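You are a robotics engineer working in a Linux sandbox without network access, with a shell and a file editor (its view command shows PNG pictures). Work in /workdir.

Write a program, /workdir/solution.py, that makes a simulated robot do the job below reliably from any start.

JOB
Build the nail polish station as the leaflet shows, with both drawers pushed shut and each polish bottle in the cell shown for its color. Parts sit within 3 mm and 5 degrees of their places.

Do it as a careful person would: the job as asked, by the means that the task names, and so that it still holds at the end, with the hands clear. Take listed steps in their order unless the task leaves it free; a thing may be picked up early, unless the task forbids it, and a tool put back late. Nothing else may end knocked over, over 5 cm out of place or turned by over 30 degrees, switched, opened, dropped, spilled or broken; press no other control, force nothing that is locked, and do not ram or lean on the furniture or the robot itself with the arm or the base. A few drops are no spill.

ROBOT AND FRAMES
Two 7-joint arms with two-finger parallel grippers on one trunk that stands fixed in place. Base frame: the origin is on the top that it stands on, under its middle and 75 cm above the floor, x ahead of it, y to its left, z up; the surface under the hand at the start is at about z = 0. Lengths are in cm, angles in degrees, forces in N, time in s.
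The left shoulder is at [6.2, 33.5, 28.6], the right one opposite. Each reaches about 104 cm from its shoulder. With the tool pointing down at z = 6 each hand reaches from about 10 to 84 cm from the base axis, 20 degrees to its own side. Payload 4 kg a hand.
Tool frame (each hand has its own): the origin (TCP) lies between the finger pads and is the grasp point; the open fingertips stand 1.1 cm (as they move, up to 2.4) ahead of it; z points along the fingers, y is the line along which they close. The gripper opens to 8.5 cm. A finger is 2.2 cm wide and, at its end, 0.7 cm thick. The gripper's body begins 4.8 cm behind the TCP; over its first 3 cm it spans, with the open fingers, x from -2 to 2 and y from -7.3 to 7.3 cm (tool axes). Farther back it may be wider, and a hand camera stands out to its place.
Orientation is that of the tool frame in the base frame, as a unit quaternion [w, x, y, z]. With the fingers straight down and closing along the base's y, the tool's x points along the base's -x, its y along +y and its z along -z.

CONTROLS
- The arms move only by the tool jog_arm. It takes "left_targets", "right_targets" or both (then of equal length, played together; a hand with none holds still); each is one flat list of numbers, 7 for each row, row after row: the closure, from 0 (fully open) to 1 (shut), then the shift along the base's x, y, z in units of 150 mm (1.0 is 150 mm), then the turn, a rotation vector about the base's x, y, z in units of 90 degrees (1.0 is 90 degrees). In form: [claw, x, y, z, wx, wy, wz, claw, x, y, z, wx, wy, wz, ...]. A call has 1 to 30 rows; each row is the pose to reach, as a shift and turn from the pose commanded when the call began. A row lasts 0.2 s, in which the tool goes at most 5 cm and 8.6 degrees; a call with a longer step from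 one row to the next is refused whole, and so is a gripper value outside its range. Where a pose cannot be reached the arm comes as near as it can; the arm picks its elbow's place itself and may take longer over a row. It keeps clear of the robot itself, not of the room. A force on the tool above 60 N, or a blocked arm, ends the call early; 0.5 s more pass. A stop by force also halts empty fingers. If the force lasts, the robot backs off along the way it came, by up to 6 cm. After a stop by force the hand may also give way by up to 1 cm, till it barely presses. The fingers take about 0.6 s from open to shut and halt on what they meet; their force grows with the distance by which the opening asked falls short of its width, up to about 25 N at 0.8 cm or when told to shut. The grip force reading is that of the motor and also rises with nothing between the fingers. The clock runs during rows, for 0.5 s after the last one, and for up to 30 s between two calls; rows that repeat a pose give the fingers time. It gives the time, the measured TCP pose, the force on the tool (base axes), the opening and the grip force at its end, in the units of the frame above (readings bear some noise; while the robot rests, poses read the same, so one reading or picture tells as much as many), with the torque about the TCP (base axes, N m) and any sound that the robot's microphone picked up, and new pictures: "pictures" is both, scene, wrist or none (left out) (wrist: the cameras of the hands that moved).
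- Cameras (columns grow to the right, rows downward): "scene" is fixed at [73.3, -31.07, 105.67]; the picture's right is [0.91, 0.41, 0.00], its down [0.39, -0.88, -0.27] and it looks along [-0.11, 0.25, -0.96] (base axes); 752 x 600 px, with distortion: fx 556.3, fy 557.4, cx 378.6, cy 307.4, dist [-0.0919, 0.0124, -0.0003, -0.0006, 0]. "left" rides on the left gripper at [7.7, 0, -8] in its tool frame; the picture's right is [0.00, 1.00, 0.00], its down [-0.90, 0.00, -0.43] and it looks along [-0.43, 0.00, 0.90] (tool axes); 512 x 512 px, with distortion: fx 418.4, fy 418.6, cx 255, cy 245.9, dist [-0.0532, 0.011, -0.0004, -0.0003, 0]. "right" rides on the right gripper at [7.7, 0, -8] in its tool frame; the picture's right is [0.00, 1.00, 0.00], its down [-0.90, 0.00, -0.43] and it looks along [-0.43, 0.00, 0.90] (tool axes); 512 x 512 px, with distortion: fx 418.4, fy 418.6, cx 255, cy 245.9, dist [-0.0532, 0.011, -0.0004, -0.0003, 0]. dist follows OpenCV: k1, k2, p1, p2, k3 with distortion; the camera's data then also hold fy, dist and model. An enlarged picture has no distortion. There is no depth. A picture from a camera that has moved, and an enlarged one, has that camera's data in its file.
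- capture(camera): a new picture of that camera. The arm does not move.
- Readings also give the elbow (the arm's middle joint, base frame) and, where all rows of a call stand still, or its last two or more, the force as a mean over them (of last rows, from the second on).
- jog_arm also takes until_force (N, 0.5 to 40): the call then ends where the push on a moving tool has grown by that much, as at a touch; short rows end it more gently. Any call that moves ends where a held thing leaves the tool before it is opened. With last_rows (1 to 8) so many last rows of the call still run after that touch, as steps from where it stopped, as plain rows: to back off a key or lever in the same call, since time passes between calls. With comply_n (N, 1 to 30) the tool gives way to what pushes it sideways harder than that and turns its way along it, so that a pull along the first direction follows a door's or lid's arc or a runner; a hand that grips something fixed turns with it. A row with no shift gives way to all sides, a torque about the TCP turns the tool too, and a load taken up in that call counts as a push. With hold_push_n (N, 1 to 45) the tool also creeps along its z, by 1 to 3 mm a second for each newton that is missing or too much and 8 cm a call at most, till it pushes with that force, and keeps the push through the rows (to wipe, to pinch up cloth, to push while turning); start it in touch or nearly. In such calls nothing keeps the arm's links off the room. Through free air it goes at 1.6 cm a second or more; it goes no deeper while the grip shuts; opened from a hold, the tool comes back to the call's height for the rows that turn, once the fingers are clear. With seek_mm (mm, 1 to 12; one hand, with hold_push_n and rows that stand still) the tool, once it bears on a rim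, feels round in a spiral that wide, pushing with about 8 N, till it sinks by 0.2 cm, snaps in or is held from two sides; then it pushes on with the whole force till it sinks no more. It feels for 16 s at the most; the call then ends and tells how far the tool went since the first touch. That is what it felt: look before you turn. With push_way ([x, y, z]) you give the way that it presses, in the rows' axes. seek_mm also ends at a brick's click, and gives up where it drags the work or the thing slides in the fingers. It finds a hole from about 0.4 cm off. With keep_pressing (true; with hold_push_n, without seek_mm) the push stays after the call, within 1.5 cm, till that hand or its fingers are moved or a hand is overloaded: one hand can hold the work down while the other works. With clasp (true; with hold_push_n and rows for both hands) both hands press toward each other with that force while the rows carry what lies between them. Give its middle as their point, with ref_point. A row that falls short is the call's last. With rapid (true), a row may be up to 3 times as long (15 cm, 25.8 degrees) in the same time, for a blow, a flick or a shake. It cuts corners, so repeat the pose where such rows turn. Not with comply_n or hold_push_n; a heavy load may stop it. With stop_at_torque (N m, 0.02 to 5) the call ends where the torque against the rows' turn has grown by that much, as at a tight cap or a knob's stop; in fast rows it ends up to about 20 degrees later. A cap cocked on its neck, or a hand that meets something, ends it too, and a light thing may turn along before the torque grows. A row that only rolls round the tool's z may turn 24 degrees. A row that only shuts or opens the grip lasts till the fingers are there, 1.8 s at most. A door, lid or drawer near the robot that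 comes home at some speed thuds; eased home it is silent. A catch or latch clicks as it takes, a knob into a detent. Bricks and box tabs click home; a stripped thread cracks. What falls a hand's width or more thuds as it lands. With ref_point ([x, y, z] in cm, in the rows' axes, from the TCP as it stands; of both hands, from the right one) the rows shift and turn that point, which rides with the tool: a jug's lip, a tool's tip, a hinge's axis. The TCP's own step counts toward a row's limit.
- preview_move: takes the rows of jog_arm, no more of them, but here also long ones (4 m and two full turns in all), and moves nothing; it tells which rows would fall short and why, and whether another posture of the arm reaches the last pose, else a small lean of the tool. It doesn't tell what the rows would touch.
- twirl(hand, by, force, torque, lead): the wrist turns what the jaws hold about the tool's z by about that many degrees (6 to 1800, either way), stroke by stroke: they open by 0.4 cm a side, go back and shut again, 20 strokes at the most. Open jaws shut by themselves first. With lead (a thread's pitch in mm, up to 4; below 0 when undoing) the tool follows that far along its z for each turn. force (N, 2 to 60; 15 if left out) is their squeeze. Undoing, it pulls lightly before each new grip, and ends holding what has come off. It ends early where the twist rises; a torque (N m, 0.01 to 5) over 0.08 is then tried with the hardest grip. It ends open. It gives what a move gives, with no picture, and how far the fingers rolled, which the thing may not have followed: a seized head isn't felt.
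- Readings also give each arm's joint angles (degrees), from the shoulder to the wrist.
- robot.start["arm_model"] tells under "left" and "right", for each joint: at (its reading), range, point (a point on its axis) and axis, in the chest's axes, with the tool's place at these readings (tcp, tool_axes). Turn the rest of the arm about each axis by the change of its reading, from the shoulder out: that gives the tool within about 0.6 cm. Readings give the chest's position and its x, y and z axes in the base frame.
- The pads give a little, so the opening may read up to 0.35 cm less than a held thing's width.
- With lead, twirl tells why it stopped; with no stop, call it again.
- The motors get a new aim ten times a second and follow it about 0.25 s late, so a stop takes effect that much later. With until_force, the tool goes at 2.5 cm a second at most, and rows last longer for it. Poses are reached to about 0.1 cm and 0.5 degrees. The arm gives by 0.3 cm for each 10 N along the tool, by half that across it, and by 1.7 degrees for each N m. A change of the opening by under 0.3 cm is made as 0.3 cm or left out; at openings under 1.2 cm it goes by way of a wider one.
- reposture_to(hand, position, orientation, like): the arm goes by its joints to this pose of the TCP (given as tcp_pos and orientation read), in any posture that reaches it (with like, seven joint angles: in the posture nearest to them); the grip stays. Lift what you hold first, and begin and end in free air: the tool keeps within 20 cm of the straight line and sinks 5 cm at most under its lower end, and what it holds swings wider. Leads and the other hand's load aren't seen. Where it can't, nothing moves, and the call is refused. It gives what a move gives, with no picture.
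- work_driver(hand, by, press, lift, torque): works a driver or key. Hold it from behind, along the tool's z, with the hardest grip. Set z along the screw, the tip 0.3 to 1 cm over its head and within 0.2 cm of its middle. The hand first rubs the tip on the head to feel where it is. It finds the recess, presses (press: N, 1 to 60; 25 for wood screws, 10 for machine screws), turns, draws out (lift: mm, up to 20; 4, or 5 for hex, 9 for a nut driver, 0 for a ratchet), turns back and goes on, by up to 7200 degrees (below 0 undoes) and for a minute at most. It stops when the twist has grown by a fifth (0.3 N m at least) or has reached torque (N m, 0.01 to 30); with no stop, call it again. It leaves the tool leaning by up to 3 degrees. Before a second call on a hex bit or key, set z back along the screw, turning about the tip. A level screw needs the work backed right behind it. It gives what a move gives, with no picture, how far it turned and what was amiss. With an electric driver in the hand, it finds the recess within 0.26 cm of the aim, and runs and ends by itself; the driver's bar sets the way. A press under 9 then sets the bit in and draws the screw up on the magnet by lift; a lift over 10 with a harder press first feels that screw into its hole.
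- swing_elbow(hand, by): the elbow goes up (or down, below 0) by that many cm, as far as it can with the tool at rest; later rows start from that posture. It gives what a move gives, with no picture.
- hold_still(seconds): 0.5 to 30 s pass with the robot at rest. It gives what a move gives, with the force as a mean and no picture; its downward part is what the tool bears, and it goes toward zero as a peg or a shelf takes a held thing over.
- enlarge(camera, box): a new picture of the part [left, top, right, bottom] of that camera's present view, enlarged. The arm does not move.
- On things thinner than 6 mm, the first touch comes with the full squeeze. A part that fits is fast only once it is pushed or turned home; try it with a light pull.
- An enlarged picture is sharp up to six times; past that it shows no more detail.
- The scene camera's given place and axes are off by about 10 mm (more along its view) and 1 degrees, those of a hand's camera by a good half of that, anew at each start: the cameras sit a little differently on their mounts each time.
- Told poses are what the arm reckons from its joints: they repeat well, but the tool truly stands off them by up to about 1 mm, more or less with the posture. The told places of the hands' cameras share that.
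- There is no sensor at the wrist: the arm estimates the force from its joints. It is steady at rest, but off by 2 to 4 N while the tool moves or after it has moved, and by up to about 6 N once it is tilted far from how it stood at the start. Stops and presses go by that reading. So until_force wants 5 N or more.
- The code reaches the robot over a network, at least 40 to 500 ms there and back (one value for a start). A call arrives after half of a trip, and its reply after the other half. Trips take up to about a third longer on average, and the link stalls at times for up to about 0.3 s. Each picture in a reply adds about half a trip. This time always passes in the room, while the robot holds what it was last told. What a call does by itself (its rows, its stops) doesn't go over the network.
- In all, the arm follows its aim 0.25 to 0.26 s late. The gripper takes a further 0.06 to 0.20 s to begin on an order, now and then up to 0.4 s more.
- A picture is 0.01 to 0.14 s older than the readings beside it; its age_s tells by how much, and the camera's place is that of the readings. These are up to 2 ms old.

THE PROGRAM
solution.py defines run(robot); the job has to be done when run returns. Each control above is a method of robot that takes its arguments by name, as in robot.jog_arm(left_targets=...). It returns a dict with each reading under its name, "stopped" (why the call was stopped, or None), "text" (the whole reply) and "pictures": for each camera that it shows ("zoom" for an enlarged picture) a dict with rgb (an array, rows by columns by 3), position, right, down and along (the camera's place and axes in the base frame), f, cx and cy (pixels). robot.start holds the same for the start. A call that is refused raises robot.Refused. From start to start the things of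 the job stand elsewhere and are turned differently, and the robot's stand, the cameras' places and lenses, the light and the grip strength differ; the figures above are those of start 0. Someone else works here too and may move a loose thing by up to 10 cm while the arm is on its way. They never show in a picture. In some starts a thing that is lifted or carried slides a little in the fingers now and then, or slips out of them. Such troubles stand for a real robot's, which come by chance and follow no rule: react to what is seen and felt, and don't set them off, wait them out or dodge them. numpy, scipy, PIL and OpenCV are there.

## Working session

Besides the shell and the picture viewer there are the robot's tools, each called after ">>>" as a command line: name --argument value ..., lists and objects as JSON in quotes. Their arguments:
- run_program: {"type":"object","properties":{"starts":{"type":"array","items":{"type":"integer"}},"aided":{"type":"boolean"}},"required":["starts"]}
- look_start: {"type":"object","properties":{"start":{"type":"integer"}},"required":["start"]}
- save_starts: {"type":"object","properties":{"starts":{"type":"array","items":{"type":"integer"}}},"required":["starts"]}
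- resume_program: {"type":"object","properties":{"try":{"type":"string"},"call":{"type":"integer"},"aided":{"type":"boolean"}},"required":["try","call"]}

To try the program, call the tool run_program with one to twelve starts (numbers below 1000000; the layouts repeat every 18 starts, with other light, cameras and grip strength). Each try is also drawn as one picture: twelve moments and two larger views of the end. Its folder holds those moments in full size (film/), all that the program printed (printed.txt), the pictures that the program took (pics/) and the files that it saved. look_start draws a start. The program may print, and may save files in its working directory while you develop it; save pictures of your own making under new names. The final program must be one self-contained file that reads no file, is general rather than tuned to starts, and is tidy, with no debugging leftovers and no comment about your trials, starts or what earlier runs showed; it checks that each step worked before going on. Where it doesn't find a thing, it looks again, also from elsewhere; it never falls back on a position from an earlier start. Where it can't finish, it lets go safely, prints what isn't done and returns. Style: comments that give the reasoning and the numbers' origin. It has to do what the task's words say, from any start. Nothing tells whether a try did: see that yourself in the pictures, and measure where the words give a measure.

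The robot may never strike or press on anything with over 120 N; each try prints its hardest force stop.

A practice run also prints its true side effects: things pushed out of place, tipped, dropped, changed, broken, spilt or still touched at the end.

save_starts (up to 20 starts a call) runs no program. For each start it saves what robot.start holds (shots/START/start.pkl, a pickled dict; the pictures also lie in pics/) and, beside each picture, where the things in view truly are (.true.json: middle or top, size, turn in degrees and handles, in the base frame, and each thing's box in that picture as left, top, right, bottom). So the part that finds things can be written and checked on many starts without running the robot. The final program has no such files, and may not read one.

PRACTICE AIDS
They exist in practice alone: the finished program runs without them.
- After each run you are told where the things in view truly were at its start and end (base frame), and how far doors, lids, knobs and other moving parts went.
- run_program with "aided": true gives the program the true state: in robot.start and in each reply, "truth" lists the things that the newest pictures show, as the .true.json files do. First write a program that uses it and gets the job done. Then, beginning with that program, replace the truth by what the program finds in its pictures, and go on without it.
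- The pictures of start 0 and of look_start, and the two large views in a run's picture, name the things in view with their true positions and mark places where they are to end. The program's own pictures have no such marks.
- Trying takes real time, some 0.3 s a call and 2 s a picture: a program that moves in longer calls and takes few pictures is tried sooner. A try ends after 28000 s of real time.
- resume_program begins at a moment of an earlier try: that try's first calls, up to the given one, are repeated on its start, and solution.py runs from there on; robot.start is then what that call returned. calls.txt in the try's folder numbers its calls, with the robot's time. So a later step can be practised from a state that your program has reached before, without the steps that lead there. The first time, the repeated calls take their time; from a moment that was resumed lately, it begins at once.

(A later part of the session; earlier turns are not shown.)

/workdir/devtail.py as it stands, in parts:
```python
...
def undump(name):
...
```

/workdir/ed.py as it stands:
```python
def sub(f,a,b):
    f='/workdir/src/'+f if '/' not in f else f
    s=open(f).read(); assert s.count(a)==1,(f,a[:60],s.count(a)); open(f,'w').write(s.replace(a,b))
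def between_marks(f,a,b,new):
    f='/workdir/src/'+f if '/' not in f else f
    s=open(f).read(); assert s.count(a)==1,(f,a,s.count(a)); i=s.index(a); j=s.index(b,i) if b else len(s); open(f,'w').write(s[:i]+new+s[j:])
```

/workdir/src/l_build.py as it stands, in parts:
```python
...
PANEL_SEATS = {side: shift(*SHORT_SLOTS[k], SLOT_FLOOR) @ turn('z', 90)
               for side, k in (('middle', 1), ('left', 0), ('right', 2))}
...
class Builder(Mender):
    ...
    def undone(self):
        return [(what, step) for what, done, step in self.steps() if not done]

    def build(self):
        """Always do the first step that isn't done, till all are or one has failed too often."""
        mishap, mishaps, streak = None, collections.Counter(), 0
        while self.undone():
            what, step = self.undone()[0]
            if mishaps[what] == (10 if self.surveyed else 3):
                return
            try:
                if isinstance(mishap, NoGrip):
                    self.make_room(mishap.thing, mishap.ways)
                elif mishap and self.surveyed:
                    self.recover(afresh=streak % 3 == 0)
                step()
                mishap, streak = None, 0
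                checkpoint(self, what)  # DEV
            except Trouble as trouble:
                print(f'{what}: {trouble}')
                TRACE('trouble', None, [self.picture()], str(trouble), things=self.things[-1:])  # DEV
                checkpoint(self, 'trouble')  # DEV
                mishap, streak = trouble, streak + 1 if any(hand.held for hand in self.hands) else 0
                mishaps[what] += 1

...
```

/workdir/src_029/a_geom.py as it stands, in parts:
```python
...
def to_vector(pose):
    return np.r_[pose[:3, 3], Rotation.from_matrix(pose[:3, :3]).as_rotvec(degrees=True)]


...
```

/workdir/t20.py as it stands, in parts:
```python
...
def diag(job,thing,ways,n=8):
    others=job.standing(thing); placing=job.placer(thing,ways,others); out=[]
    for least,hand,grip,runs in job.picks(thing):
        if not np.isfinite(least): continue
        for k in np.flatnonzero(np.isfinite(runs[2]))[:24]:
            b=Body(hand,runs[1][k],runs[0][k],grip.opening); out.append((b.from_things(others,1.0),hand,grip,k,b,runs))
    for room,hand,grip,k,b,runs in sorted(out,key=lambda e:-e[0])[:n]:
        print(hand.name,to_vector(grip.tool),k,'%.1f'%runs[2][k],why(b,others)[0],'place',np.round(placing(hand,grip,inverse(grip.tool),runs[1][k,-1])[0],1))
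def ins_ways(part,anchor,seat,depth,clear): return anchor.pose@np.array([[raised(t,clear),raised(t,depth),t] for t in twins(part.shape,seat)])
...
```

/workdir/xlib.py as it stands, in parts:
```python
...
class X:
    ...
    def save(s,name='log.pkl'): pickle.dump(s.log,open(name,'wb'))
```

>>> run_program --starts '[13,2,3,7,14,16]'

```text
start 13: the program ran to its end; ended at 636 s after 308 calls; force stops 0; side effects: none; picture: runs/031_start13/film.png
truly, at the start (base frame, cm): station base middle [46.0, -5.4, 0.9], turned -24.0 degrees; short panel middle [51.8, -43.0, 3.1], turned 90.0 degrees; short panel middle [51.8, -35.0, 3.1], turned 90.0 degrees; short panel middle [51.8, -27.0, 3.1], turned 90.0 degrees; long panel middle [43.5, -33.0, 3.1], turned 90.0 degrees; bamboo tray middle [32.0, 29.3, 2.8], turned -177.0 degrees; small drawer middle [51.7, 17.0, 2.7], turned 90.0 degrees; small drawer middle [49.3, 33.5, 2.7], turned -91.0 degrees; long divider middle [39.5, -33.0, 1.9], turned 90.0 degrees; short divider middle [51.8, -39.0, 1.9], turned 90.0 degrees; short divider middle [51.8, -31.0, 1.9], turned 90.0 degrees; short divider middle [51.8, -23.0, 1.9], turned 90.0 degrees; polish bottle middle [61.2, -30.0, 4.8], turned 90.0 degrees; polish bottle middle [61.9, 40.6, 1.7], turned 1.0 degrees; polish bottle middle [63.1, 17.4, 4.4], turned 147.0 degrees; polish bottle middle [51.3, -52.5, 1.7], turned -1.0 degrees
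truly, at the end (base frame, cm): station base middle [54.0, -1.8, 0.9], turned -15.0 degrees; short panel middle [62.5, -4.0, 3.5], turned 165.0 degrees; short panel middle [45.5, 0.6, 3.5], turned 165.0 degrees; short panel middle [54.0, -1.6, 3.5], turned 164.0 degrees; long panel middle [55.5, 3.5, 3.5], turned 165.0 degrees; bamboo tray middle [32.0, 29.3, 2.8], turned -177.0 degrees; small drawer middle [51.7, 17.0, 2.7], turned 90.0 degrees; small drawer middle [49.3, 33.5, 2.7], turned -91.0 degrees; long divider middle [39.5, -33.0, 1.9], turned 90.0 degrees; short divider middle [51.8, -39.1, 1.9], turned 90.0 degrees; short divider middle [51.8, -31.0, 1.9], turned 90.0 degrees; short divider middle [51.8, -23.0, 1.9], turned 90.0 degrees; polish bottle middle [61.2, -30.0, 4.8], turned 90.0 degrees; polish bottle middle [61.9, 40.6, 1.7], turned 1.0 degrees; polish bottle middle [63.1, 17.4, 4.4], turned 147.0 degrees; polish bottle middle [51.3, -52.5, 1.7], turned -1.0 degrees
the middle panel: (dropped)
the left panel: (dropped)
the left panel: no grip on the short panel suits both where it is and where it goes
the left panel: no grip on the short panel suits both where it is and where it goes
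the left panel: (dropped)
the left panel: no grip on the short panel suits both where it is and where it goes
the left panel: no grip on the short panel suits both where it is and where it goes
the long panel: (dropped)
DONE real 817 cpu 93

start 2: the program ran to its end; ended at 491 s after 262 calls; force stops 0; side effects: none; picture: runs/031_start2/film.png
truly, at the start (base frame, cm): station base middle [54.3, -3.4, 0.9], turned -165.0 degrees; short panel middle [81.2, -29.1, 3.1], turned 135.0 degrees; short panel middle [75.5, -23.5, 3.1], turned 135.0 degrees; short panel middle [69.9, -17.8, 3.1], turned 135.0 degrees; long panel middle [68.2, -27.9, 3.1], turned 135.0 degrees; bamboo tray middle [18.2, 11.5, 2.8], turned -29.0 degrees; small drawer middle [38.7, 13.2, 2.7], turned 135.0 degrees; small drawer middle [30.2, 21.7, 2.7], turned 135.0 degrees; long divider middle [65.4, -30.8, 1.9], turned 135.0 degrees; short divider middle [78.3, -26.3, 1.9], turned 135.0 degrees; short divider middle [72.7, -20.6, 1.9], turned 135.0 degrees; short divider middle [67.0, -15.0, 1.9], turned 135.0 degrees; polish bottle middle [78.6, -13.3, 4.8], turned 135.0 degrees; polish bottle middle [20.6, 31.2, 1.7], turned 44.0 degrees; polish bottle middle [47.4, 22.5, 4.4], turned 113.0 degrees; polish bottle middle [86.8, -30.1, 3.6], turned 148.0 degrees
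truly, at the end (base frame, cm): station base middle [54.3, -3.4, 0.9], turned -165.0 degrees; short panel middle [45.8, -5.9, 3.5], turned -165.0 degrees; short panel middle [62.8, -1.2, 3.5], turned -165.0 degrees; short panel middle [54.3, -3.6, 3.5], turned -165.0 degrees; long panel middle [55.8, -8.7, 3.5], turned 15.0 degrees; bamboo tray middle [18.2, 11.5, 2.8], turned -29.0 degrees; small drawer middle [38.7, 13.2, 2.7], turned 135.0 degrees; small drawer middle [30.2, 21.7, 2.7], turned 135.0 degrees; long divider middle [65.4, -30.8, 1.9], turned 135.0 degrees; short divider middle [78.3, -26.3, 1.9], turned 135.0 degrees; short divider middle [72.7, -20.6, 1.9], turned 135.0 degrees; short divider middle [67.0, -15.0, 1.9], turned 135.0 degrees; polish bottle middle [78.6, -13.3, 4.8], turned 135.0 degrees; polish bottle middle [20.6, 31.2, 1.7], turned 44.0 degrees; polish bottle middle [47.4, 22.5, 4.4], turned 113.0 degrees; polish bottle middle [86.8, -30.1, 3.6], turned 148.0 degrees
the middle panel: (dropped)
the left panel: (dropped)
the right panel: (dropped)
the long panel: (dropped)
DONE real 679 cpu 78

start 3: the program ran to its end; ended at 279 s after 125 calls; force stops 0; side effects: none; picture: runs/031_start3/film.png
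truly, at the start (base frame, cm): station base middle [56.3, 2.7, 0.9], turned -71.0 degrees; short panel middle [81.2, -29.1, 3.1], turned 135.0 degrees; short panel middle [75.5, -23.5, 3.1], turned 135.0 degrees; short panel middle [69.9, -17.8, 3.1], turned 135.0 degrees; long panel middle [68.2, -27.9, 3.1], turned 135.0 degrees; bamboo tray middle [19.0, 6.2, 2.8], turned -138.0 degrees; small drawer middle [38.7, 13.2, 2.7], turned 135.0 degrees; small drawer middle [30.2, 21.7, 2.7], turned 135.0 degrees; long divider middle [65.4, -30.8, 1.9], turned 135.0 degrees; short divider middle [78.3, -26.3, 1.9], turned 135.0 degrees; short divider middle [72.7, -20.6, 1.9], turned 135.0 degrees; short divider middle [67.0, -15.0, 1.9], turned 135.0 degrees; polish bottle middle [79.8, -12.7, 4.8], turned -165.0 degrees; polish bottle middle [22.7, 33.2, 1.7], turned -143.0 degrees; polish bottle middle [43.5, 22.3, 4.4], turned 135.0 degrees; polish bottle middle [91.5, -25.2, 3.6], turned -129.0 degrees
truly, at the end (base frame, cm): station base middle [56.3, 2.7, 0.9], turned -71.0 degrees; short panel middle [80.4, -29.3, 3.5], turned 135.0 degrees; short panel middle [75.7, -23.8, 3.1], turned 135.0 degrees; short panel middle [70.3, -18.9, 1.5], turned 30.0 degrees; long panel middle [68.2, -27.9, 3.1], turned 135.0 degrees; bamboo tray middle [19.0, 6.2, 2.8], turned -138.0 degrees; small drawer middle [38.7, 13.2, 2.7], turned 135.0 degrees; small drawer middle [30.2, 21.7, 2.7], turned 135.0 degrees; long divider middle [65.4, -30.8, 1.9], turned 135.0 degrees; short divider middle [78.3, -26.3, 1.9], turned 135.0 degrees; short divider middle [72.8, -20.7, 1.9], turned 135.0 degrees; short divider middle [67.0, -15.0, 1.9], turned 135.0 degrees; polish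 bottle middle [79.8, -12.7, 4.8], turned -165.0 degrees; polish bottle middle [22.7, 33.2, 1.7], turned -143.0 degrees; polish bottle middle [43.5, 22.3, 4.4], turned 135.0 degrees; polish bottle middle [91.5, -25.2, 3.6], turned -129.0 degrees
the middle panel: (dropped)
the middle panel: no grip on the short panel suits both where it is and where it goes
the middle panel: no grip on the short panel suits both where it is and where it goes
the middle panel: (dropped)
the middle panel: no grip on the short panel suits both where it is and where it goes
the middle panel: no grip on the short panel suits both where it is and where it goes
the middle panel: the right arm was stopped: stopped in row 6 (right hand): the held thing left the tool; the commanded pose is now the measured one
the middle panel: no grip on the short panel suits both where it is and where it goes
the middle panel: the fingers cannot get at the short panel
the middle panel: no grip on the short panel suits both where it is and where it goes
FAILED the middle panel real 398 cpu 59

start 7: the program ran to its end; ended at 628 s after 335 calls; force stops 0; side effects: none; picture: runs/031_start7/film.png
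truly, at the start (base frame, cm): station base middle [57.8, -0.5, 0.9], turned -152.0 degrees; short panel middle [81.2, -29.1, 3.1], turned 135.0 degrees; short panel middle [75.5, -23.5, 3.1], turned 135.0 degrees; short panel middle [69.9, -17.8, 3.1], turned 135.0 degrees; long panel middle [68.2, -27.9, 3.1], turned 135.0 degrees; bamboo tray middle [24.9, 7.9, 2.8], turned 135.0 degrees; small drawer middle [38.7, 13.2, 2.7], turned 135.0 degrees; small drawer middle [26.5, 25.6, 2.7], turned 132.0 degrees; long divider middle [65.4, -30.8, 1.9], turned 135.0 degrees; short divider middle [78.3, -26.3, 1.9], turned 135.0 degrees; short divider middle [72.7, -20.6, 1.9], turned 135.0 degrees; short divider middle [67.0, -15.0, 1.9], turned 135.0 degrees; polish bottle middle [78.6, -13.3, 4.8], turned 135.0 degrees; polish bottle middle [27.8, 37.8, 1.7], turned 51.0 degrees; polish bottle middle [43.5, 22.3, 4.4], turned 135.0 degrees; polish bottle middle [88.8, -28.6, 3.6], turned -168.0 degrees
truly, at the end (base frame, cm): station base middle [58.4, -1.7, 0.9], turned -152.0 degrees; short panel middle [83.1, -26.9, 1.5], turned 73.0 degrees; short panel middle [66.3, 2.3, 3.5], turned -152.0 degrees; short panel middle [58.5, -1.8, 3.5], turned -152.0 degrees; long panel middle [68.2, -27.9, 3.1], turned 135.0 degrees; bamboo tray middle [24.9, 7.9, 2.8], turned 135.0 degrees; small drawer middle [38.7, 13.2, 2.7], turned 135.0 degrees; small drawer middle [26.5, 25.6, 2.7], turned 132.0 degrees; long divider middle [65.4, -30.8, 1.9], turned 135.0 degrees; short divider middle [78.3, -26.3, 1.9], turned 135.0 degrees; short divider middle [72.8, -20.8, 1.9], turned 135.0 degrees; short divider middle [67.0, -15.0, 1.9], turned 135.0 degrees; polish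 bottle middle [78.6, -13.3, 4.8], turned 135.0 degrees; polish bottle middle [27.8, 37.8, 1.7], turned 51.0 degrees; polish bottle middle [43.5, 22.3, 4.4], turned 135.0 degrees; polish bottle middle [88.9, -28.6, 3.6], turned -169.0 degrees
the middle panel: (dropped)
the middle panel: no grip on the short panel suits both where it is and where it goes
the middle panel: no grip on the short panel suits both where it is and where it goes
the middle panel: (dropped)
the middle panel: no grip on the short panel suits both where it is and where it goes
the middle panel: no grip on the short panel suits both where it is and where it goes
the middle panel: (dropped)
the middle panel: no grip on the short panel suits both where it is and where it goes
the right panel: no grip on the short panel suits both where it is and where it goes
the right panel: no grip on the short panel suits both where it is and where it goes
the right panel: no grip on the short panel suits both where it is and where it goes
the right panel: no grip on the short panel suits both where it is and where it goes
the right panel: no grip on the short panel suits both where it is and where it goes
the right panel: no grip on the short panel suits both where it is and where it goes
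the right panel: the fingers cannot get at the short panel
the right panel: no grip on the short panel suits both where it is and where it goes
the right panel: the fingers cannot get at the short panel
the right panel: no grip on the short panel suits both where it is and where it goes
FAILED the right panel real 777 cpu 95

start 14: the program ran to its end; ended at 289 s after 135 calls; force stops 0; side effects: none; picture: runs/031_start14/film.png
truly, at the start (base frame, cm): station base middle [54.8, -6.7, 0.9], turned 23.0 degrees; short panel middle [51.8, -43.0, 3.1], turned 90.0 degrees; short panel middle [51.8, -35.0, 3.1], turned 90.0 degrees; short panel middle [51.8, -27.0, 3.1], turned 90.0 degrees; long panel middle [43.5, -33.0, 3.1], turned 90.0 degrees; bamboo tray middle [31.1, 30.6, 2.8], turned -18.0 degrees; small drawer middle [50.2, 18.2, 2.7], turned 93.0 degrees; small drawer middle [49.5, 30.2, 2.7], turned 93.0 degrees; long divider middle [39.5, -33.0, 1.9], turned 90.0 degrees; short divider middle [51.8, -39.0, 1.9], turned 90.0 degrees; short divider middle [51.8, -31.0, 1.9], turned 90.0 degrees; short divider middle [51.8, -23.0, 1.9], turned 90.0 degrees; polish bottle middle [61.2, -30.0, 4.8], turned 90.0 degrees; polish bottle middle [59.1, 33.7, 4.4], turned 93.0 degrees; polish bottle middle [62.3, 21.2, 4.4], turned 127.0 degrees; polish bottle middle [61.2, -42.0, 4.8], turned 90.0 degrees
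truly, at the end (base frame, cm): station base middle [54.8, -6.7, 0.9], turned 23.0 degrees; short panel middle [52.1, -46.6, 1.2], turned -90.0 degrees; short panel middle [51.8, -34.9, 3.1], turned 90.0 degrees; short panel middle [51.8, -27.7, 1.5], turned -47.0 degrees; long panel middle [43.5, -33.0, 3.1], turned 90.0 degrees; bamboo tray middle [31.1, 30.6, 2.8], turned -18.0 degrees; small drawer middle [50.2, 18.2, 2.7], turned 93.0 degrees; small drawer middle [49.5, 30.2, 2.7], turned 93.0 degrees; long divider middle [39.5, -33.0, 1.9], turned 90.0 degrees; short divider middle [51.8, -39.0, 1.9], turned 90.0 degrees; short divider middle [51.8, -31.1, 1.9], turned 90.0 degrees; short divider middle [51.8, -23.0, 1.9], turned 90.0 degrees; polish bottle middle [61.2, -30.0, 4.8], turned 90.0 degrees; polish bottle middle [59.1, 33.7, 4.4], turned 93.0 degrees; polish bottle middle [62.3, 21.2, 4.4], turned 127.0 degrees; polish bottle middle [61.2, -42.0, 4.8], turned 90.0 degrees
the middle panel: (dropped)
the middle panel: no grip on the short panel suits both where it is and where it goes
the middle panel: no grip on the short panel suits both where it is and where it goes
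the middle panel: (dropped)
the middle panel: no grip on the short panel suits both where it is and where it goes
the middle panel: no grip on the short panel suits both where it is and where it goes
the middle panel: (dropped)
the middle panel: no grip on the short panel suits both where it is and where it goes
the middle panel: the fingers cannot get at the short panel
the middle panel: no grip on the short panel suits both where it is and where it goes
FAILED the middle panel real 393 cpu 54

start 16: the program ran to its end; ended at 659 s after 323 calls; force stops 0; side effects: none; picture: runs/031_start16/film.png
truly, at the start (base frame, cm): station base middle [54.7, -2.4, 0.9], turned -18.0 degrees; short panel middle [81.2, -29.1, 3.1], turned 135.0 degrees; short panel middle [75.5, -23.5, 3.1], turned 135.0 degrees; short panel middle [69.9, -17.8, 3.1], turned 135.0 degrees; long panel middle [68.2, -27.9, 3.1], turned 135.0 degrees; bamboo tray middle [18.4, 6.8, 2.8], turned 44.0 degrees; small drawer middle [38.7, 13.2, 2.7], turned 135.0 degrees; small drawer middle [30.2, 21.7, 2.7], turned 135.0 degrees; long divider middle [65.4, -30.8, 1.9], turned 135.0 degrees; short divider middle [78.3, -26.3, 1.9], turned 135.0 degrees; short divider middle [72.7, -20.6, 1.9], turned 135.0 degrees; short divider middle [67.0, -15.0, 1.9], turned 135.0 degrees; polish bottle middle [78.6, -13.3, 4.8], turned 135.0 degrees; polish bottle middle [29.6, 39.5, 1.7], turned -130.0 degrees; polish bottle middle [43.5, 22.3, 4.4], turned 135.0 degrees; polish bottle middle [88.0, -35.2, 1.7], turned -137.0 degrees
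truly, at the end (base frame, cm): station base middle [53.7, -0.5, 0.9], turned -18.0 degrees; short panel middle [62.1, -3.1, 3.5], turned 162.0 degrees; short panel middle [45.4, 2.5, 3.5], turned 162.0 degrees; short panel middle [53.8, -0.3, 3.5], turned 162.0 degrees; long panel middle [55.5, 4.8, 3.5], turned 162.0 degrees; bamboo tray middle [18.4, 6.8, 2.8], turned 44.0 degrees; small drawer middle [38.7, 13.2, 2.7], turned 135.0 degrees; small drawer middle [30.2, 21.7, 2.7], turned 135.0 degrees; long divider middle [65.4, -30.8, 1.9], turned 135.0 degrees; short divider middle [78.3, -26.3, 1.9], turned 135.0 degrees; short divider middle [72.6, -20.7, 1.9], turned 135.0 degrees; short divider middle [67.0, -15.0, 1.9], turned 135.0 degrees; polish bottle middle [78.6, -13.3, 4.8], turned 135.0 degrees; polish bottle middle [29.6, 39.5, 1.7], turned -130.0 degrees; polish bottle middle [43.5, 22.3, 4.4], turned 135.0 degrees; polish bottle middle [88.0, -35.2, 1.7], turned -137.0 degrees
the middle panel: the right arm was stopped: stopped in row 5 (right hand): the held thing left the tool; the commanded pose is now the measured one
the middle panel: (dropped)
the left panel: (dropped)
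the right panel: (dropped)
the long panel: (dropped)
the long panel: the right arm was stopped: stopped in row 5 (right hand): the held thing left the tool; the commanded pose is now the measured one
DONE real 831 cpu 88
```

```bash
cd /workdir && for s in 3 7 14 13; do echo "== $s"; grep -E "plate|stand|shove|plough|trouble|meet|plan " runs/031_start$s/trace.txt | cut -c1-170 | head -60; done; cat cat.py
```

```text
== 3
49 c43 t92 plan short panel right [-0 0 5.41 0 180 0] 0.25
53 c53 t129 trouble  (dropped)
54 c53 t129 CK  trouble
56 c64 t152 plate short panel [69.92 -18.74 -0.24 -9.23 23.33 -132.8] [0.13 0.74 0.38]
57 c64 t152 plate short panel [72.18 -20.82 1.26 42.11 -100.38 -100.84] [1 1 1]
58 c64 t152 plate short panel [68.34 -17.03 1.28 -42.01 100.81 -100.35] [0.99 1 1]
59 c65 t152 trouble  no grip on the short panel suits both where it is and where it goes
60 c65 t152 CK  trouble
61 c66 t152 trouble  no grip on the short panel suits both where it is and where it goes
62 c66 t152 CK  trouble
63 c66 t152 plan short panel right [-2 0 5.41 0 180 0] 0.93
67 c76 t174 trouble  (dropped)
68 c76 t174 CK  trouble
70 c89 t203 plate short panel [75.39 -23.43 0.18 8.22 3.35 45] [0.92 0.99 1]
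71 c89 t203 plate short panel [75.38 -23.43 0.19 -4.28 10.35 -134.63] [0.96 0.99 1]
72 c89 t203 plate short panel [75.97 -24.01 5.52 67.5 -162.76 -12.5] [0.96 0.99 1]
73 c90 t203 trouble  no grip on the short panel suits both where it is and where it goes
74 c90 t203 CK  trouble
75 c91 t203 trouble  no grip on the short panel suits both where it is and where it goes
76 c91 t203 CK  trouble
77 c91 t203 plan short panel right [-2.5 -0 5.36 -179.01 0 -18.82] 1.7
81 c100 t224 trouble  the right arm was stopped: stopped in row 6 (right hand): the held thing left the tool; the commanded pose is now the measured one
82 c100 t224 CK  trouble
84 c111 t242 plate short panel [80.49 -29.68 0.49 -9.91 1.65 44.47] [1 0.98 0.99]
85 c111 t242 plate short panel [80.48 -29.71 0.52 -10.09 1.75 44.48] [1 0.98 0.99]
86 c111 t242 plate short panel [80.28 -28.8 5.85 157.4 64.57 -2.56] [1 0.98 0.99]
87 c112 t242 trouble  no grip on the short panel suits both where it is and where it goes
88 c112 t242 CK  trouble
89 c113 t242 trouble  the fingers cannot get at the short panel
90 c113 t242 CK  trouble
92 c122 t267 plate short panel [72.27 -20.73 0.66 8.67 1.09 -137.15] [0.4 0.43 0.45]
93 c122 t267 plate short panel [68.3 -17.01 1.26 -41.64 100.6 -100.52] [0.99 0.99 1]
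94 c122 t267 plate short panel [72.13 -20.8 1.27 42.33 -100.71 -100.8] [0.99 0.99 1]
95 c123 t267 trouble  no grip on the short panel suits both where it is and where it goes
96 c123 t267 CK  trouble
== 7
48 c45 t91 plan short panel right [0 -0 5.41 -180 0 0] 0.26
52 c55 t127 trouble  (dropped)
53 c55 t127 CK  trouble
55 c66 t150 plate short panel [70.78 -18.5 0.64 11.75 6.61 42.98] [0.38 0.43 0.32]
56 c66 t150 plate short panel [69.76 -17.5 1.08 -29.26 69.62 -119.6] [0.98 1 0.99]
57 c66 t150 plate short panel [73.1 -20.81 3.73 53.02 -128.15 -74.6] [0.98 1 0.99]
58 c67 t150 trouble  no grip on the short panel suits both where it is and where it goes
59 c67 t150 CK  trouble
60 c68 t150 trouble  no grip on the short panel suits both where it is and where it goes
61 c68 t150 CK  trouble
62 c68 t150 plan short panel right [-2 0 5.41 0 180 0] 0.78
66 c78 t169 trouble  (dropped)
67 c78 t169 CK  trouble
69 c91 t198 plate short panel [77.9 -20.91 0.8 3.6 -7.45 44.69] [0.96 0.96 0.96]
70 c91 t198 plate short panel [77.94 -20.9 0.76 9.93 4.03 -134.76] [0.97 0.97 0.99]
71 c91 t198 plate short panel [77.38 -21.45 6.1 -65.79 159.08 4.76] [0.95 0.97 0.99]
72 c92 t198 trouble  no grip on the short panel suits both where it is and where it goes
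73 c92 t198 CK  trouble
74 c93 t198 trouble  no grip on the short panel suits both where it is and where it goes
75 c93 t198 CK  trouble
76 c93 t198 plan short panel right [-2.5 -0 5.36 -179.01 0 -18.82] 1.69
80 c103 t217 trouble  (dropped)
81 c103 t217 CK  trouble
83 c114 t235 plate short panel [82.72 -29.5 0.12 5.18 1.64 27.13] [0.59 0.1 0.26]
84 c114 t235 plate short panel [83.9 -28.48 1.76 9.46 -95.59 -125.72] [0.97 0.78 0.88]
85 c114 t235 plate short panel [82.13 -23.59 3.23 -31.82 130.84 -107.54] [0.9 0.62 0.86]
86 c115 t235 trouble  no grip on the short panel suits both where it is and where it goes
87 c115 t235 CK  trouble
88 c115 t235 stand short panel 15
90 c120 t248 plough short panel None [1.2 1.3 1.5]
91 c122 t249 plough short panel None [2.4 -0.5 1.8]
92 c124 t251 plough short panel None [0.2 0.7 1.6]
93 c126 t253 plough short panel None [1.6 -0.2 -0.6]
94 c134 t273 plate short panel [69.92 -17.57 0.22 0.03 0.41 -135.02] [0.87 1 1]
95 c134 t273 plate short panel [69.92 -17.57 0.22 0.04 0.38 -135.02] [0.87 1 1]
96 c134 t273 plate short panel [69.93 -17.6 5.61 -68.84 166.29 0.51] [0.87 1 1]
97 c134 t273 plan short panel right [-0 0 5.41 0 180 0] 0.24
126 c162 t321 plan short panel right [-0 0 4.11 0 180 0] 0.0
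136 c176 t344 plan short panel right [-0 0 5.41 0 180 0] 1.21
164 c210 t402 trouble  no grip on the short panel suits both where it is and where it goes
165 c210 t402 CK  trouble
166 c210 t402 stand short panel 6
168 c215 t416 plough short panel None [-0.5 0.6 3.4]
169 c217 t417 plough short panel None [0.2 0.7 1.3]
170 c219 t419 plough short panel None [0 -0.7 0.9]
171 c221 t422 plough short panel None [-1.2 -0.5 0.6]
172 c231 t445 plate short panel [83.77 -28.77 0.91 3.74 -7.04 -163.37] [0.3 0.38 0.32]
173 c231 t445 plate short panel [84.12 -28.79 1.92 -77.3 -10.54 24.49] [0.91 0.68 0.89]
174 c231 t445 plate short panel [82.13 -23.92 3.1 99.66 25.84 11.12] [0.92 0.69 0.89]
175 c232 t445 trouble  no grip on the short panel suits both where it is and where it goes
176 c232 t445 CK  trouble
177 c232 t445 stand short panel 0
179 c237 t458 plough short panel None [-1 -0.8 1.3]
180 c239 t459 plough short panel None [-1.6 -0.9 0]
181 c241 t461 plough short panel None [-0.7 -0.7 1.1]
182 c243 t464 plough short panel None [-0.2 -0.2 1.7]
183 c251 t479 plate short panel [83.68 -28.85 0.89 -6.16 -2.58 15.94] [0.4 0.27 0.29]
184 c251 t479 plate short panel [84.14 -28.78 1.93 13.63 -99.31 -121.43] [0.92 0.72 0.92]
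185 c251 t479 plate short panel [82.15 -23.91 3.12 -33.41 129.25 -105.72] [0.92 0.69 0.91]
186 c252 t479 trouble  no grip on the short panel suits both where it is and where it goes
== 14
49 c44 t98 plan short panel right [0 -0 5.41 -180 0 0] 0.31
53 c54 t134 trouble  (dropped)
54 c54 t134 CK  trouble
56 c69 t162 plate short panel [52.49 -25.43 0.89 -9.51 1.4 1.4] [0.18 0.66 0.39]
57 c69 t162 plate short panel [51.77 -24.92 1.35 91.84 1.03 1.33] [0.99 1 1]
58 c69 t162 plate short panel [51.91 -30.32 1.17 -88.16 -1.33 1.01] [0.99 1 1]
59 c70 t162 trouble  no grip on the short panel suits both where it is and where it goes
60 c70 t162 CK  trouble
61 c71 t162 trouble  no grip on the short panel suits both where it is and where it goes
62 c71 t162 CK  trouble
63 c71 t162 plan short panel right [-0 0 5.41 0 180 0] 0.43
67 c81 t186 trouble  (dropped)
68 c81 t186 CK  trouble
70 c95 t209 plate short panel [51.74 -34.63 0.19 -0.05 0.94 -179.99] [0.98 0.92 0.98]
71 c95 t209 plate short panel [51.74 -34.63 0.19 0.57 0.03 0.01] [0.98 0.91 0.99]
72 c95 t209 plate short panel [51.75 -34.68 5.59 -179.37 -0.01 0.05] [0.99 0.92 0.98]
73 c96 t209 trouble  no grip on the short panel suits both where it is and where it goes
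74 c96 t209 CK  trouble
75 c97 t209 trouble  no grip on the short panel suits both where it is and where it goes
76 c97 t209 CK  trouble
77 c97 t209 plan short panel right [0 -0 5.41 -180 0 0] 0.43
81 c107 t233 trouble  (dropped)
82 c107 t233 CK  trouble
84 c118 t249 plate short panel [52.18 -42.72 0.29 -16.52 -0.03 0] [0.64 0.44 0.74]
85 c118 t249 plate short panel [52.39 -48.86 0.18 7.91 -103.71 -142.86] [0.77 1 0.78]
86 c118 t249 plate short panel [51.82 -43.75 1.84 -5.02 141.45 -102.7] [0.77 1 0.78]
87 c119 t249 trouble  no grip on the short panel suits both where it is and where it goes
88 c119 t249 CK  trouble
89 c120 t249 trouble  the fingers cannot get at the short panel
90 c120 t249 CK  trouble
92 c133 t279 plate short panel [51.59 -29.99 -0.39 2.62 3.18 -0.87] [0.61 0.24 0.69]
93 c133 t279 plate short panel [51.91 -30.31 1.18 -88.38 -1.36 0.99] [0.99 1 1]
94 c133 t279 plate short panel [51.77 -24.91 1.33 91.62 0.99 1.37] [0.99 1 1]
95 c134 t279 trouble  no grip on the short panel suits both where it is and where it goes
96 c134 t279 CK  trouble
== 13
49 c43 t97 plan short panel right [-0 0 5.41 0 180 0] 0.19
53 c53 t134 trouble  (dropped)
54 c53 t134 CK  trouble
56 c67 t162 plate short panel [51.88 -26.75 0.12 0.03 -13.55 179.28] [0.98 0.97 0.97]
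57 c67 t162 plate short panel [51.88 -27.56 5.46 0.34 179.48 13.6] [0.98 0.97 1]
58 c67 t162 plate short panel [51.88 -26.75 0.12 -0.03 -13.58 179.27] [0.98 0.98 0.99]
59 c67 t162 plan short panel right [-0 0 5.41 0 180 0] 0.49
88 c96 t221 plan short panel right [-0 0 4.11 0 180 0] 0.0
98 c112 t253 plan short panel right [-0 0 5.41 0 180 0] 0.17
102 c122 t269 trouble  (dropped)
103 c122 t269 CK  trouble
105 c135 t298 plate short panel [52.32 -36.98 0.77 0.01 -13.02 179.29] [0.39 0.42 0.44]
106 c135 t298 plate short panel [52.26 -33.44 1.4 90.35 -0.07 -0.15] [1 0.99 0.98]
107 c135 t298 plate short panel [52.25 -38.84 1.36 -89.67 0.14 -0.09] [1 1 0.98]
108 c136 t298 trouble  no grip on the short panel suits both where it is and where it goes
109 c136 t298 CK  trouble
110 c137 t298 trouble  no grip on the short panel suits both where it is and where it goes
111 c137 t298 CK  trouble
112 c137 t298 plan short panel right [-0 0 5.41 0 180 0] 0.37
116 c147 t323 trouble  (dropped)
117 c147 t323 CK  trouble
119 c158 t343 plate short panel [51.79 -42.82 0.19 0.06 -0.93 179.71] [0.98 0.98 0.95]
120 c158 t343 plate short panel [51.8 -42.87 5.59 -0.46 -179.98 -0.95] [0.98 0.98 0.91]
121 c158 t343 plate short panel [51.79 -42.82 0.2 0.04 -0.96 179.7] [0.98 0.98 0.9]
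122 c159 t343 trouble  no grip on the short panel suits both where it is and where it goes
123 c159 t343 CK  trouble
124 c159 t343 shove short panel right 3 0 2 0.54
125 c174 t385 plate short panel [55.41 -37.81 0.45 -0.96 2.09 8.8] [0.35 0.21 0.27]
126 c174 t385 plate short panel [55.46 -33.42 1.4 90.48 -0.17 -0.24] [0.99 0.98 0.97]
127 c174 t385 plate short panel [55.43 -38.82 1.35 -89.52 0.23 -0.18] [0.99 0.98 0.97]
128 c175 t385 trouble  no grip on the short panel suits both where it is and where it goes
129 c175 t385 CK  trouble
130 c175 t385 plan short panel right [2.43 -1.82 2.72 -90.48 0 0] 3.69
136 c184 t411 meeting short panel [41.14 -1.92 26.36 -134.63 14.15 5.83] [-2.5 -0 5.36 -179.01 0 -18.82]
141 c197 t428 meet short panel [-0 0.07 0.01 -0.11 -0.18 -0.02] [1.4 2 -0.4]
165 c221 t473 plan short panel right [-0 0 5.41 0 180 0] 0.22
193 c252 t525 plan long panel right [2.6 -0 5.41 -180 0 0] 0.75
197 c262 t540 trouble  (dropped)
198 c262 t540 CK  trouble
200 c275 t569 plate long panel [43.47 -31.74 0.64 2.72 -2.19 89.61] [0.98 0.99 0.99]
201 c275 t569 plate long panel [43.46 -31.74 0.64 2.16 2.77 -90.34] [0.97 0.99 0.99]
202 c275 t569 plate long panel [43.5 -32.03 6.04 -125.47 126.25 3.87] [0.98 0.99 0.99]
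203 c275 t569 plan long panel right [2.6 -0 5.41 -180 0 0] 0.79
import sys
from PIL import Image
f=sys.argv[1:]; ims=[Image.open(n) for n in f]
W=1536 if len(ims)>2 else 1024
sc=0.75 if len(ims)>2 else 1
ims=[i.resize((int(i.width*sc),int(i.height*sc))) for i in ims]
x=y=h=0; pos=[]
for i in ims:
    if x+i.width>W and x: x=0;y+=h;h=0
    pos.append((x,y)); x+=i.width; h=max(h,i.height)
o=Image.new('RGB',(max(p[0]+i.width for p,i in zip(pos,ims)),y+h))
for p,i in zip(pos,ims): o.paste(i,p)
o.save('/workdir/v/a.jpg',quality=88)
```

```bash
cd /workdir && python - <<'E'
from PIL import Image
import glob
fs=['runs/031_start3/tr/094_plate.jpg','runs/031_start7/tr/185_plate.jpg','runs/031_start14/tr/094_plate.jpg','runs/031_start14/tr/085_plate.jpg']
ims=[Image.open(f) for f in fs]
ims=[i.resize((int(i.width*0.62),int(i.height*0.62))) for i in ims]
o=Image.new('RGB',(max(i.width for i in ims),sum(i.height for i in ims)))
y=0
for i in ims: o.paste(i,(0,y)); y+=i.height
o.save('v/a.jpg',quality=88); print(o.size)
E
```

```text
(1398, 1484)
```

View /workdir/v/a.jpg

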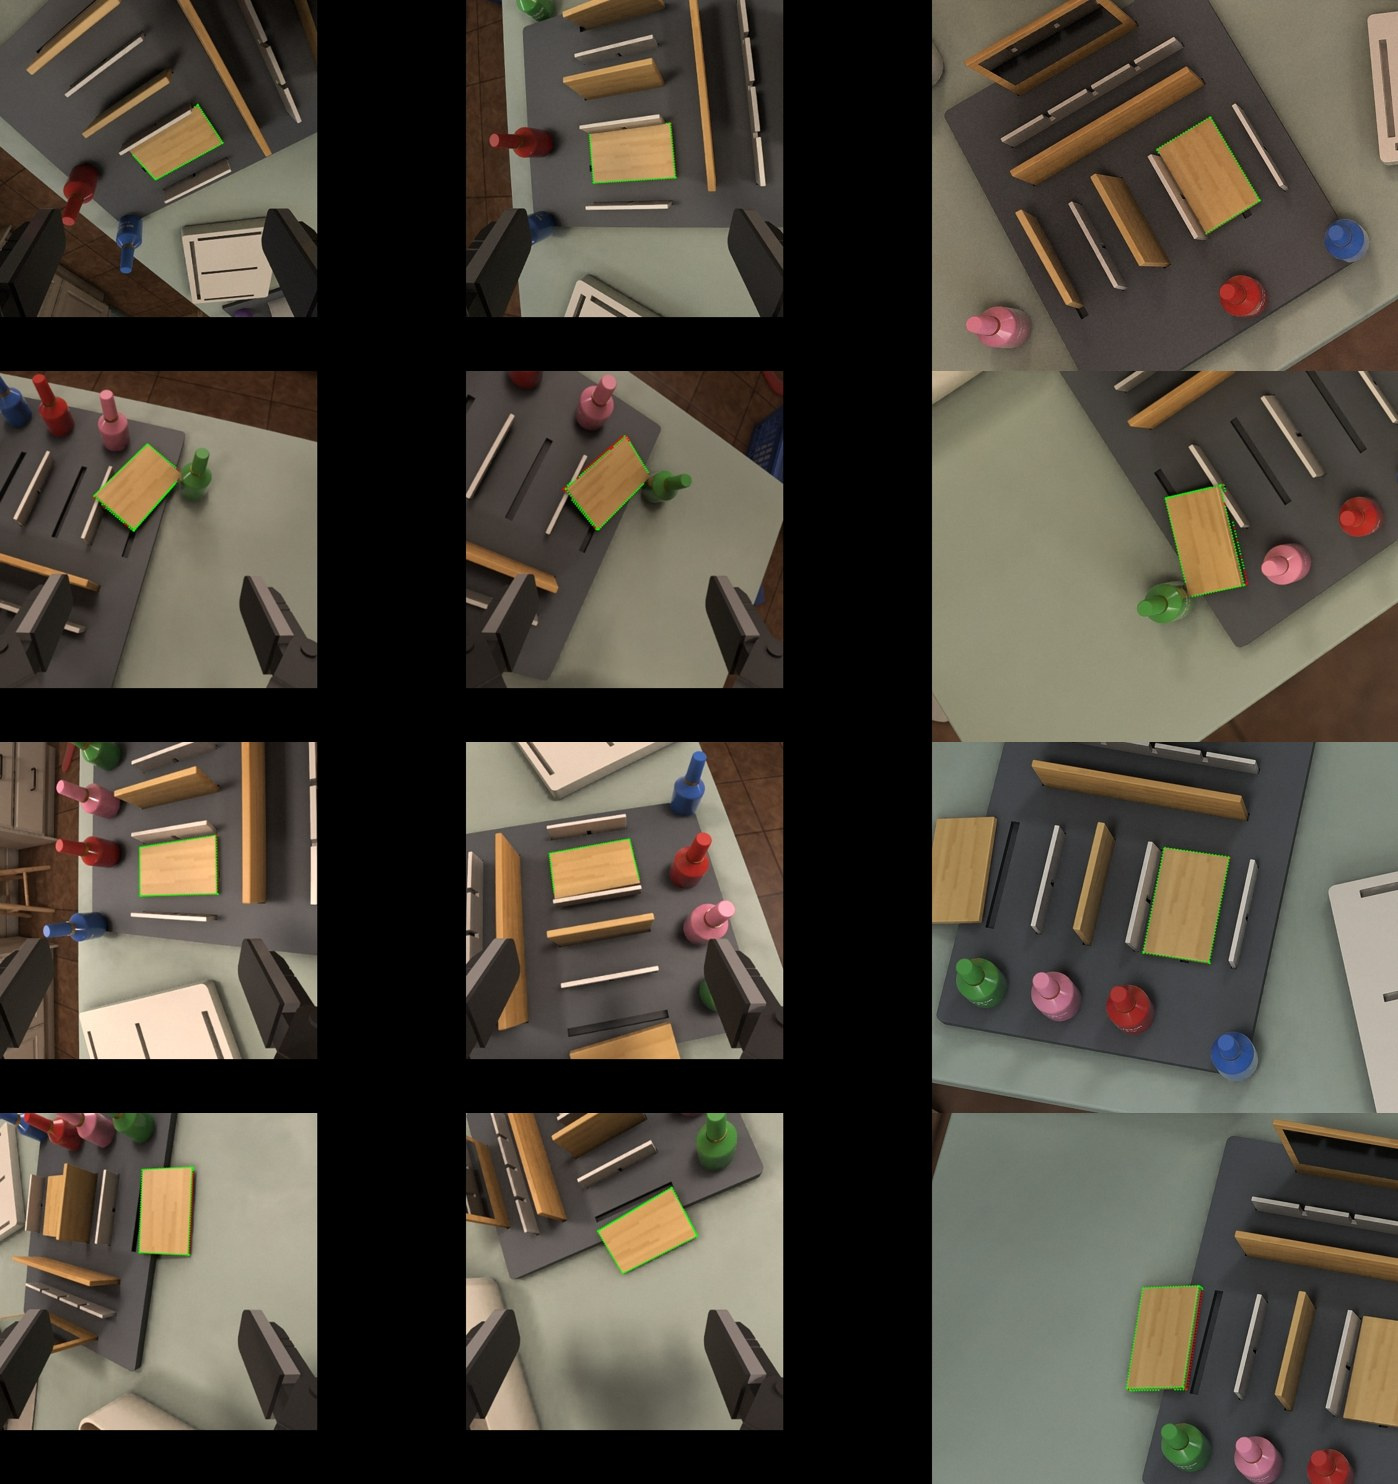

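```bash
cd /workdir && cat dv.py dbg.py; sed -n 1,40p t20.py; ls runs/031_start14/*.pkl
```

```text
# offline: sources + devtail in one namespace
import glob, sys
for _f in sorted(glob.glob('/workdir/src/[a-z]_*.py'))+['/workdir/devtail.py']: exec(compile(open(_f).read(),_f,'exec'))
def TRACE(*a,**k): pass
import json
from PIL import Image
def pic(run,name,mount=None,cast=1.0):
    d=json.load(open(f'runs/{run}/pics/{name}.json')); d['rgb']=np.array(Image.open(f'runs/{run}/pics/{name}.png'))[...,:3]
    return View(d,mount or Estimate(np.eye(4),(1,1,2,1,1,1)),cast)
exec(open('dv.py').read())
def why(body,things):
    points,radii=body.points(0.6,10); n=len(points)//len(body.tools); out=[]
    k=np.argmin(points[:,2]-radii); out.append(((points[:,2]-radii)[k],'table',k))
    for t in things:
        d=box_distance(points,t.pose,t.shape.boxes)-radii; k=d.argmin(); out.append((d[k],t.name,k))
    return ['%s %.2f pose%d at %s'%(nm,d,k//n,np.round(apply(inverse(body.tools[k//n]),points[k]),1)) for d,nm,k in sorted(out)[:2]]
exec(open('dbg.py').read())
def diag(job,thing,ways,n=8):
    others=job.standing(thing); placing=job.placer(thing,ways,others); out=[]
    for least,hand,grip,runs in job.picks(thing):
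        if not np.isfinite(least): continue
        for k in np.flatnonzero(np.isfinite(runs[2]))[:24]:
            b=Body(hand,runs[1][k],runs[0][k],grip.opening); out.append((b.from_things(others,1.0),hand,grip,k,b,runs))
    for room,hand,grip,k,b,runs in sorted(out,key=lambda e:-e[0])[:n]:
        print(hand.name,to_vector(grip.tool),k,'%.1f'%runs[2][k],why(b,others)[0],'place',np.round(placing(hand,grip,inverse(grip.tool),runs[1][k,-1])[0],1))
def ins_ways(part,anchor,seat,depth,clear): return anchor.pose@np.array([[raised(t,clear),raised(t,depth),t] for t in twins(part.shape,seat)])
if __name__=='__main__':
  for run,c in (('029_start10',331),('029_start12',328)):
    job,_=undump(f'runs/{run}/ck_{c}.pkl'); t=job.plates[4]; ways=ins_ways(t,job.tray,shift(0,GROOVE_Y,WELL_FLOOR),3,6.5)
    print(run); diag(job,t,ways,6)
    t0=time.time(); print('plan',job.plan(t,ways),'handover',job.plan_handover(t,ways),time.time()-t0)
runs/031_start14/ck_107.pkl
runs/031_start14/ck_119.pkl
runs/031_start14/ck_120.pkl
runs/031_start14/ck_134.pkl
runs/031_start14/ck_44.pkl
runs/031_start14/ck_54.pkl
runs/031_start14/ck_70.pkl
runs/031_start14/ck_71.pkl
runs/031_start14/ck_81.pkl
runs/031_start14/ck_96.pkl
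runs/031_start14/ck_97.pkl
```

```bash
cd /workdir && cat > t22.py <<'E'
exec(open('t20.py').read().split("if __name__")[0])
for run,c in (('031_start14',96),('031_start3',90),('031_start3',112),('031_start7',92)):
    job,_=undump(f'runs/{run}/ck_{c}.pkl'); t=job.plates[0]; ways=ins_ways(t,job.base,PANEL_SEATS['middle'],1,6.5)
    print(run,to_vector(t.pose),[to_vector(p.pose)[:3] for p in job.plates[1:3]]); diag(job,t,ways,4)
E
python t22.py
```

```text
031_start14 [51.91 -30.32 1.17 -88.16 -1.33 1.01] [array([51.74, -34.63, 0.19]), array([51.8, -42.84, 0.4])]
031_start3 [72.18 -20.82 1.26 42.11 -100.38 -100.84] [array([75.38, -23.43, 0.19]), array([81.09, -29.23, 0.4])]
right [3.65 1.93 2.71 -0 127.51 -127.05] 0 0.1 short divider 0.02 pose4 at [1.1 -4.9 0.9] place inf
right [3.65 1.93 2.71 90.2 -0 -0] 0 0.4 short divider 0.02 pose4 at [-1.1 4.9 0.9] place inf
right [2.43 1.93 2.71 -0 127.51 -127.05] 0 0.1 short divider 0.01 pose4 at [1.1 -4.9 0.9] place inf
right [2.43 1.93 2.71 90.2 -0 -0] 0 0.4 short divider 0.01 pose4 at [-1.1 4.9 0.9] place inf
031_start3 [72.18 -20.82 1.26 42.11 -100.38 -100.84] [array([75.38, -23.43, 0.19]), array([80.48, -29.71, 0.52])]
right [3.65 1.93 2.71 -0 127.51 -127.05] 0 0.1 short divider 0.06 pose4 at [1.1 -4.9 0.9] place inf
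right [3.65 1.93 2.71 90.2 -0 -0] 0 0.4 short divider 0.06 pose4 at [-1.1 4.9 0.9] place inf
right [2.43 1.93 2.71 -0 127.51 -127.05] 0 0.1 short divider 0.05 pose4 at [1.1 -4.9 0.9] place inf
right [2.43 1.93 2.71 90.2 -0 -0] 0 0.4 short divider 0.05 pose4 at [-1.1 4.9 0.9] place inf
031_start7 [69.76 -17.5 1.08 -29.26 69.62 -119.6] [array([77.94, -20.9, 0.76]), array([81.2, -29.1, 0.4])]
```

```bash
cd /workdir && grep -H "left the tool" runs/0{2,3}*/printed.txt | cut -c1-110; python - <<'E'
from ed import *
sub('src/l_build.py',"""            what, step = self.undone()[0]
            if mishaps[what] == (10 if self.surveyed else 3):
                return
""","""            what, _ = self.undone()[0]
            if mishaps[what] == (10 if self.surveyed else 3):
                return
""")
sub('src/l_build.py',"""                step()
                mishap, streak = None, 0""","""                _, step = self.undone()[0]      # putting things right may have changed what it takes
                step()
                mishap, streak = None, 0""")
E
```

```text
runs/024_start7/printed.txt:the right arm was stopped: stopped in row 10 (right hand): the held thing left the
runs/026_start2/printed.txt:the right arm was stopped: stopped in row 5 (right hand): the held thing left the 
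runs/026_start2/printed.txt:the right arm was stopped: stopped in row 6 (right hand): the held thing left the 
runs/026_start3/printed.txt:the right arm was stopped: stopped in row 6 (right hand): the held thing left the 
runs/029_start13/printed.txt:the middle panel: the right arm was stopped: stopped in row 6 (right hand): the h
runs/029_start17/printed.txt:the left divider: the right arm was stopped: stopped in row 5 (right hand): the h
runs/029_start9/printed.txt:the right panel: the right arm was stopped: stopped in row 5 (right hand): the hel
runs/031_start16/printed.txt:the middle panel: the right arm was stopped: stopped in row 5 (right hand): the h
runs/031_start16/printed.txt:the long panel: the right arm was stopped: stopped in row 5 (right hand): the hel
runs/031_start3/printed.txt:the middle panel: the right arm was stopped: stopped in row 6 (right hand): the he
```

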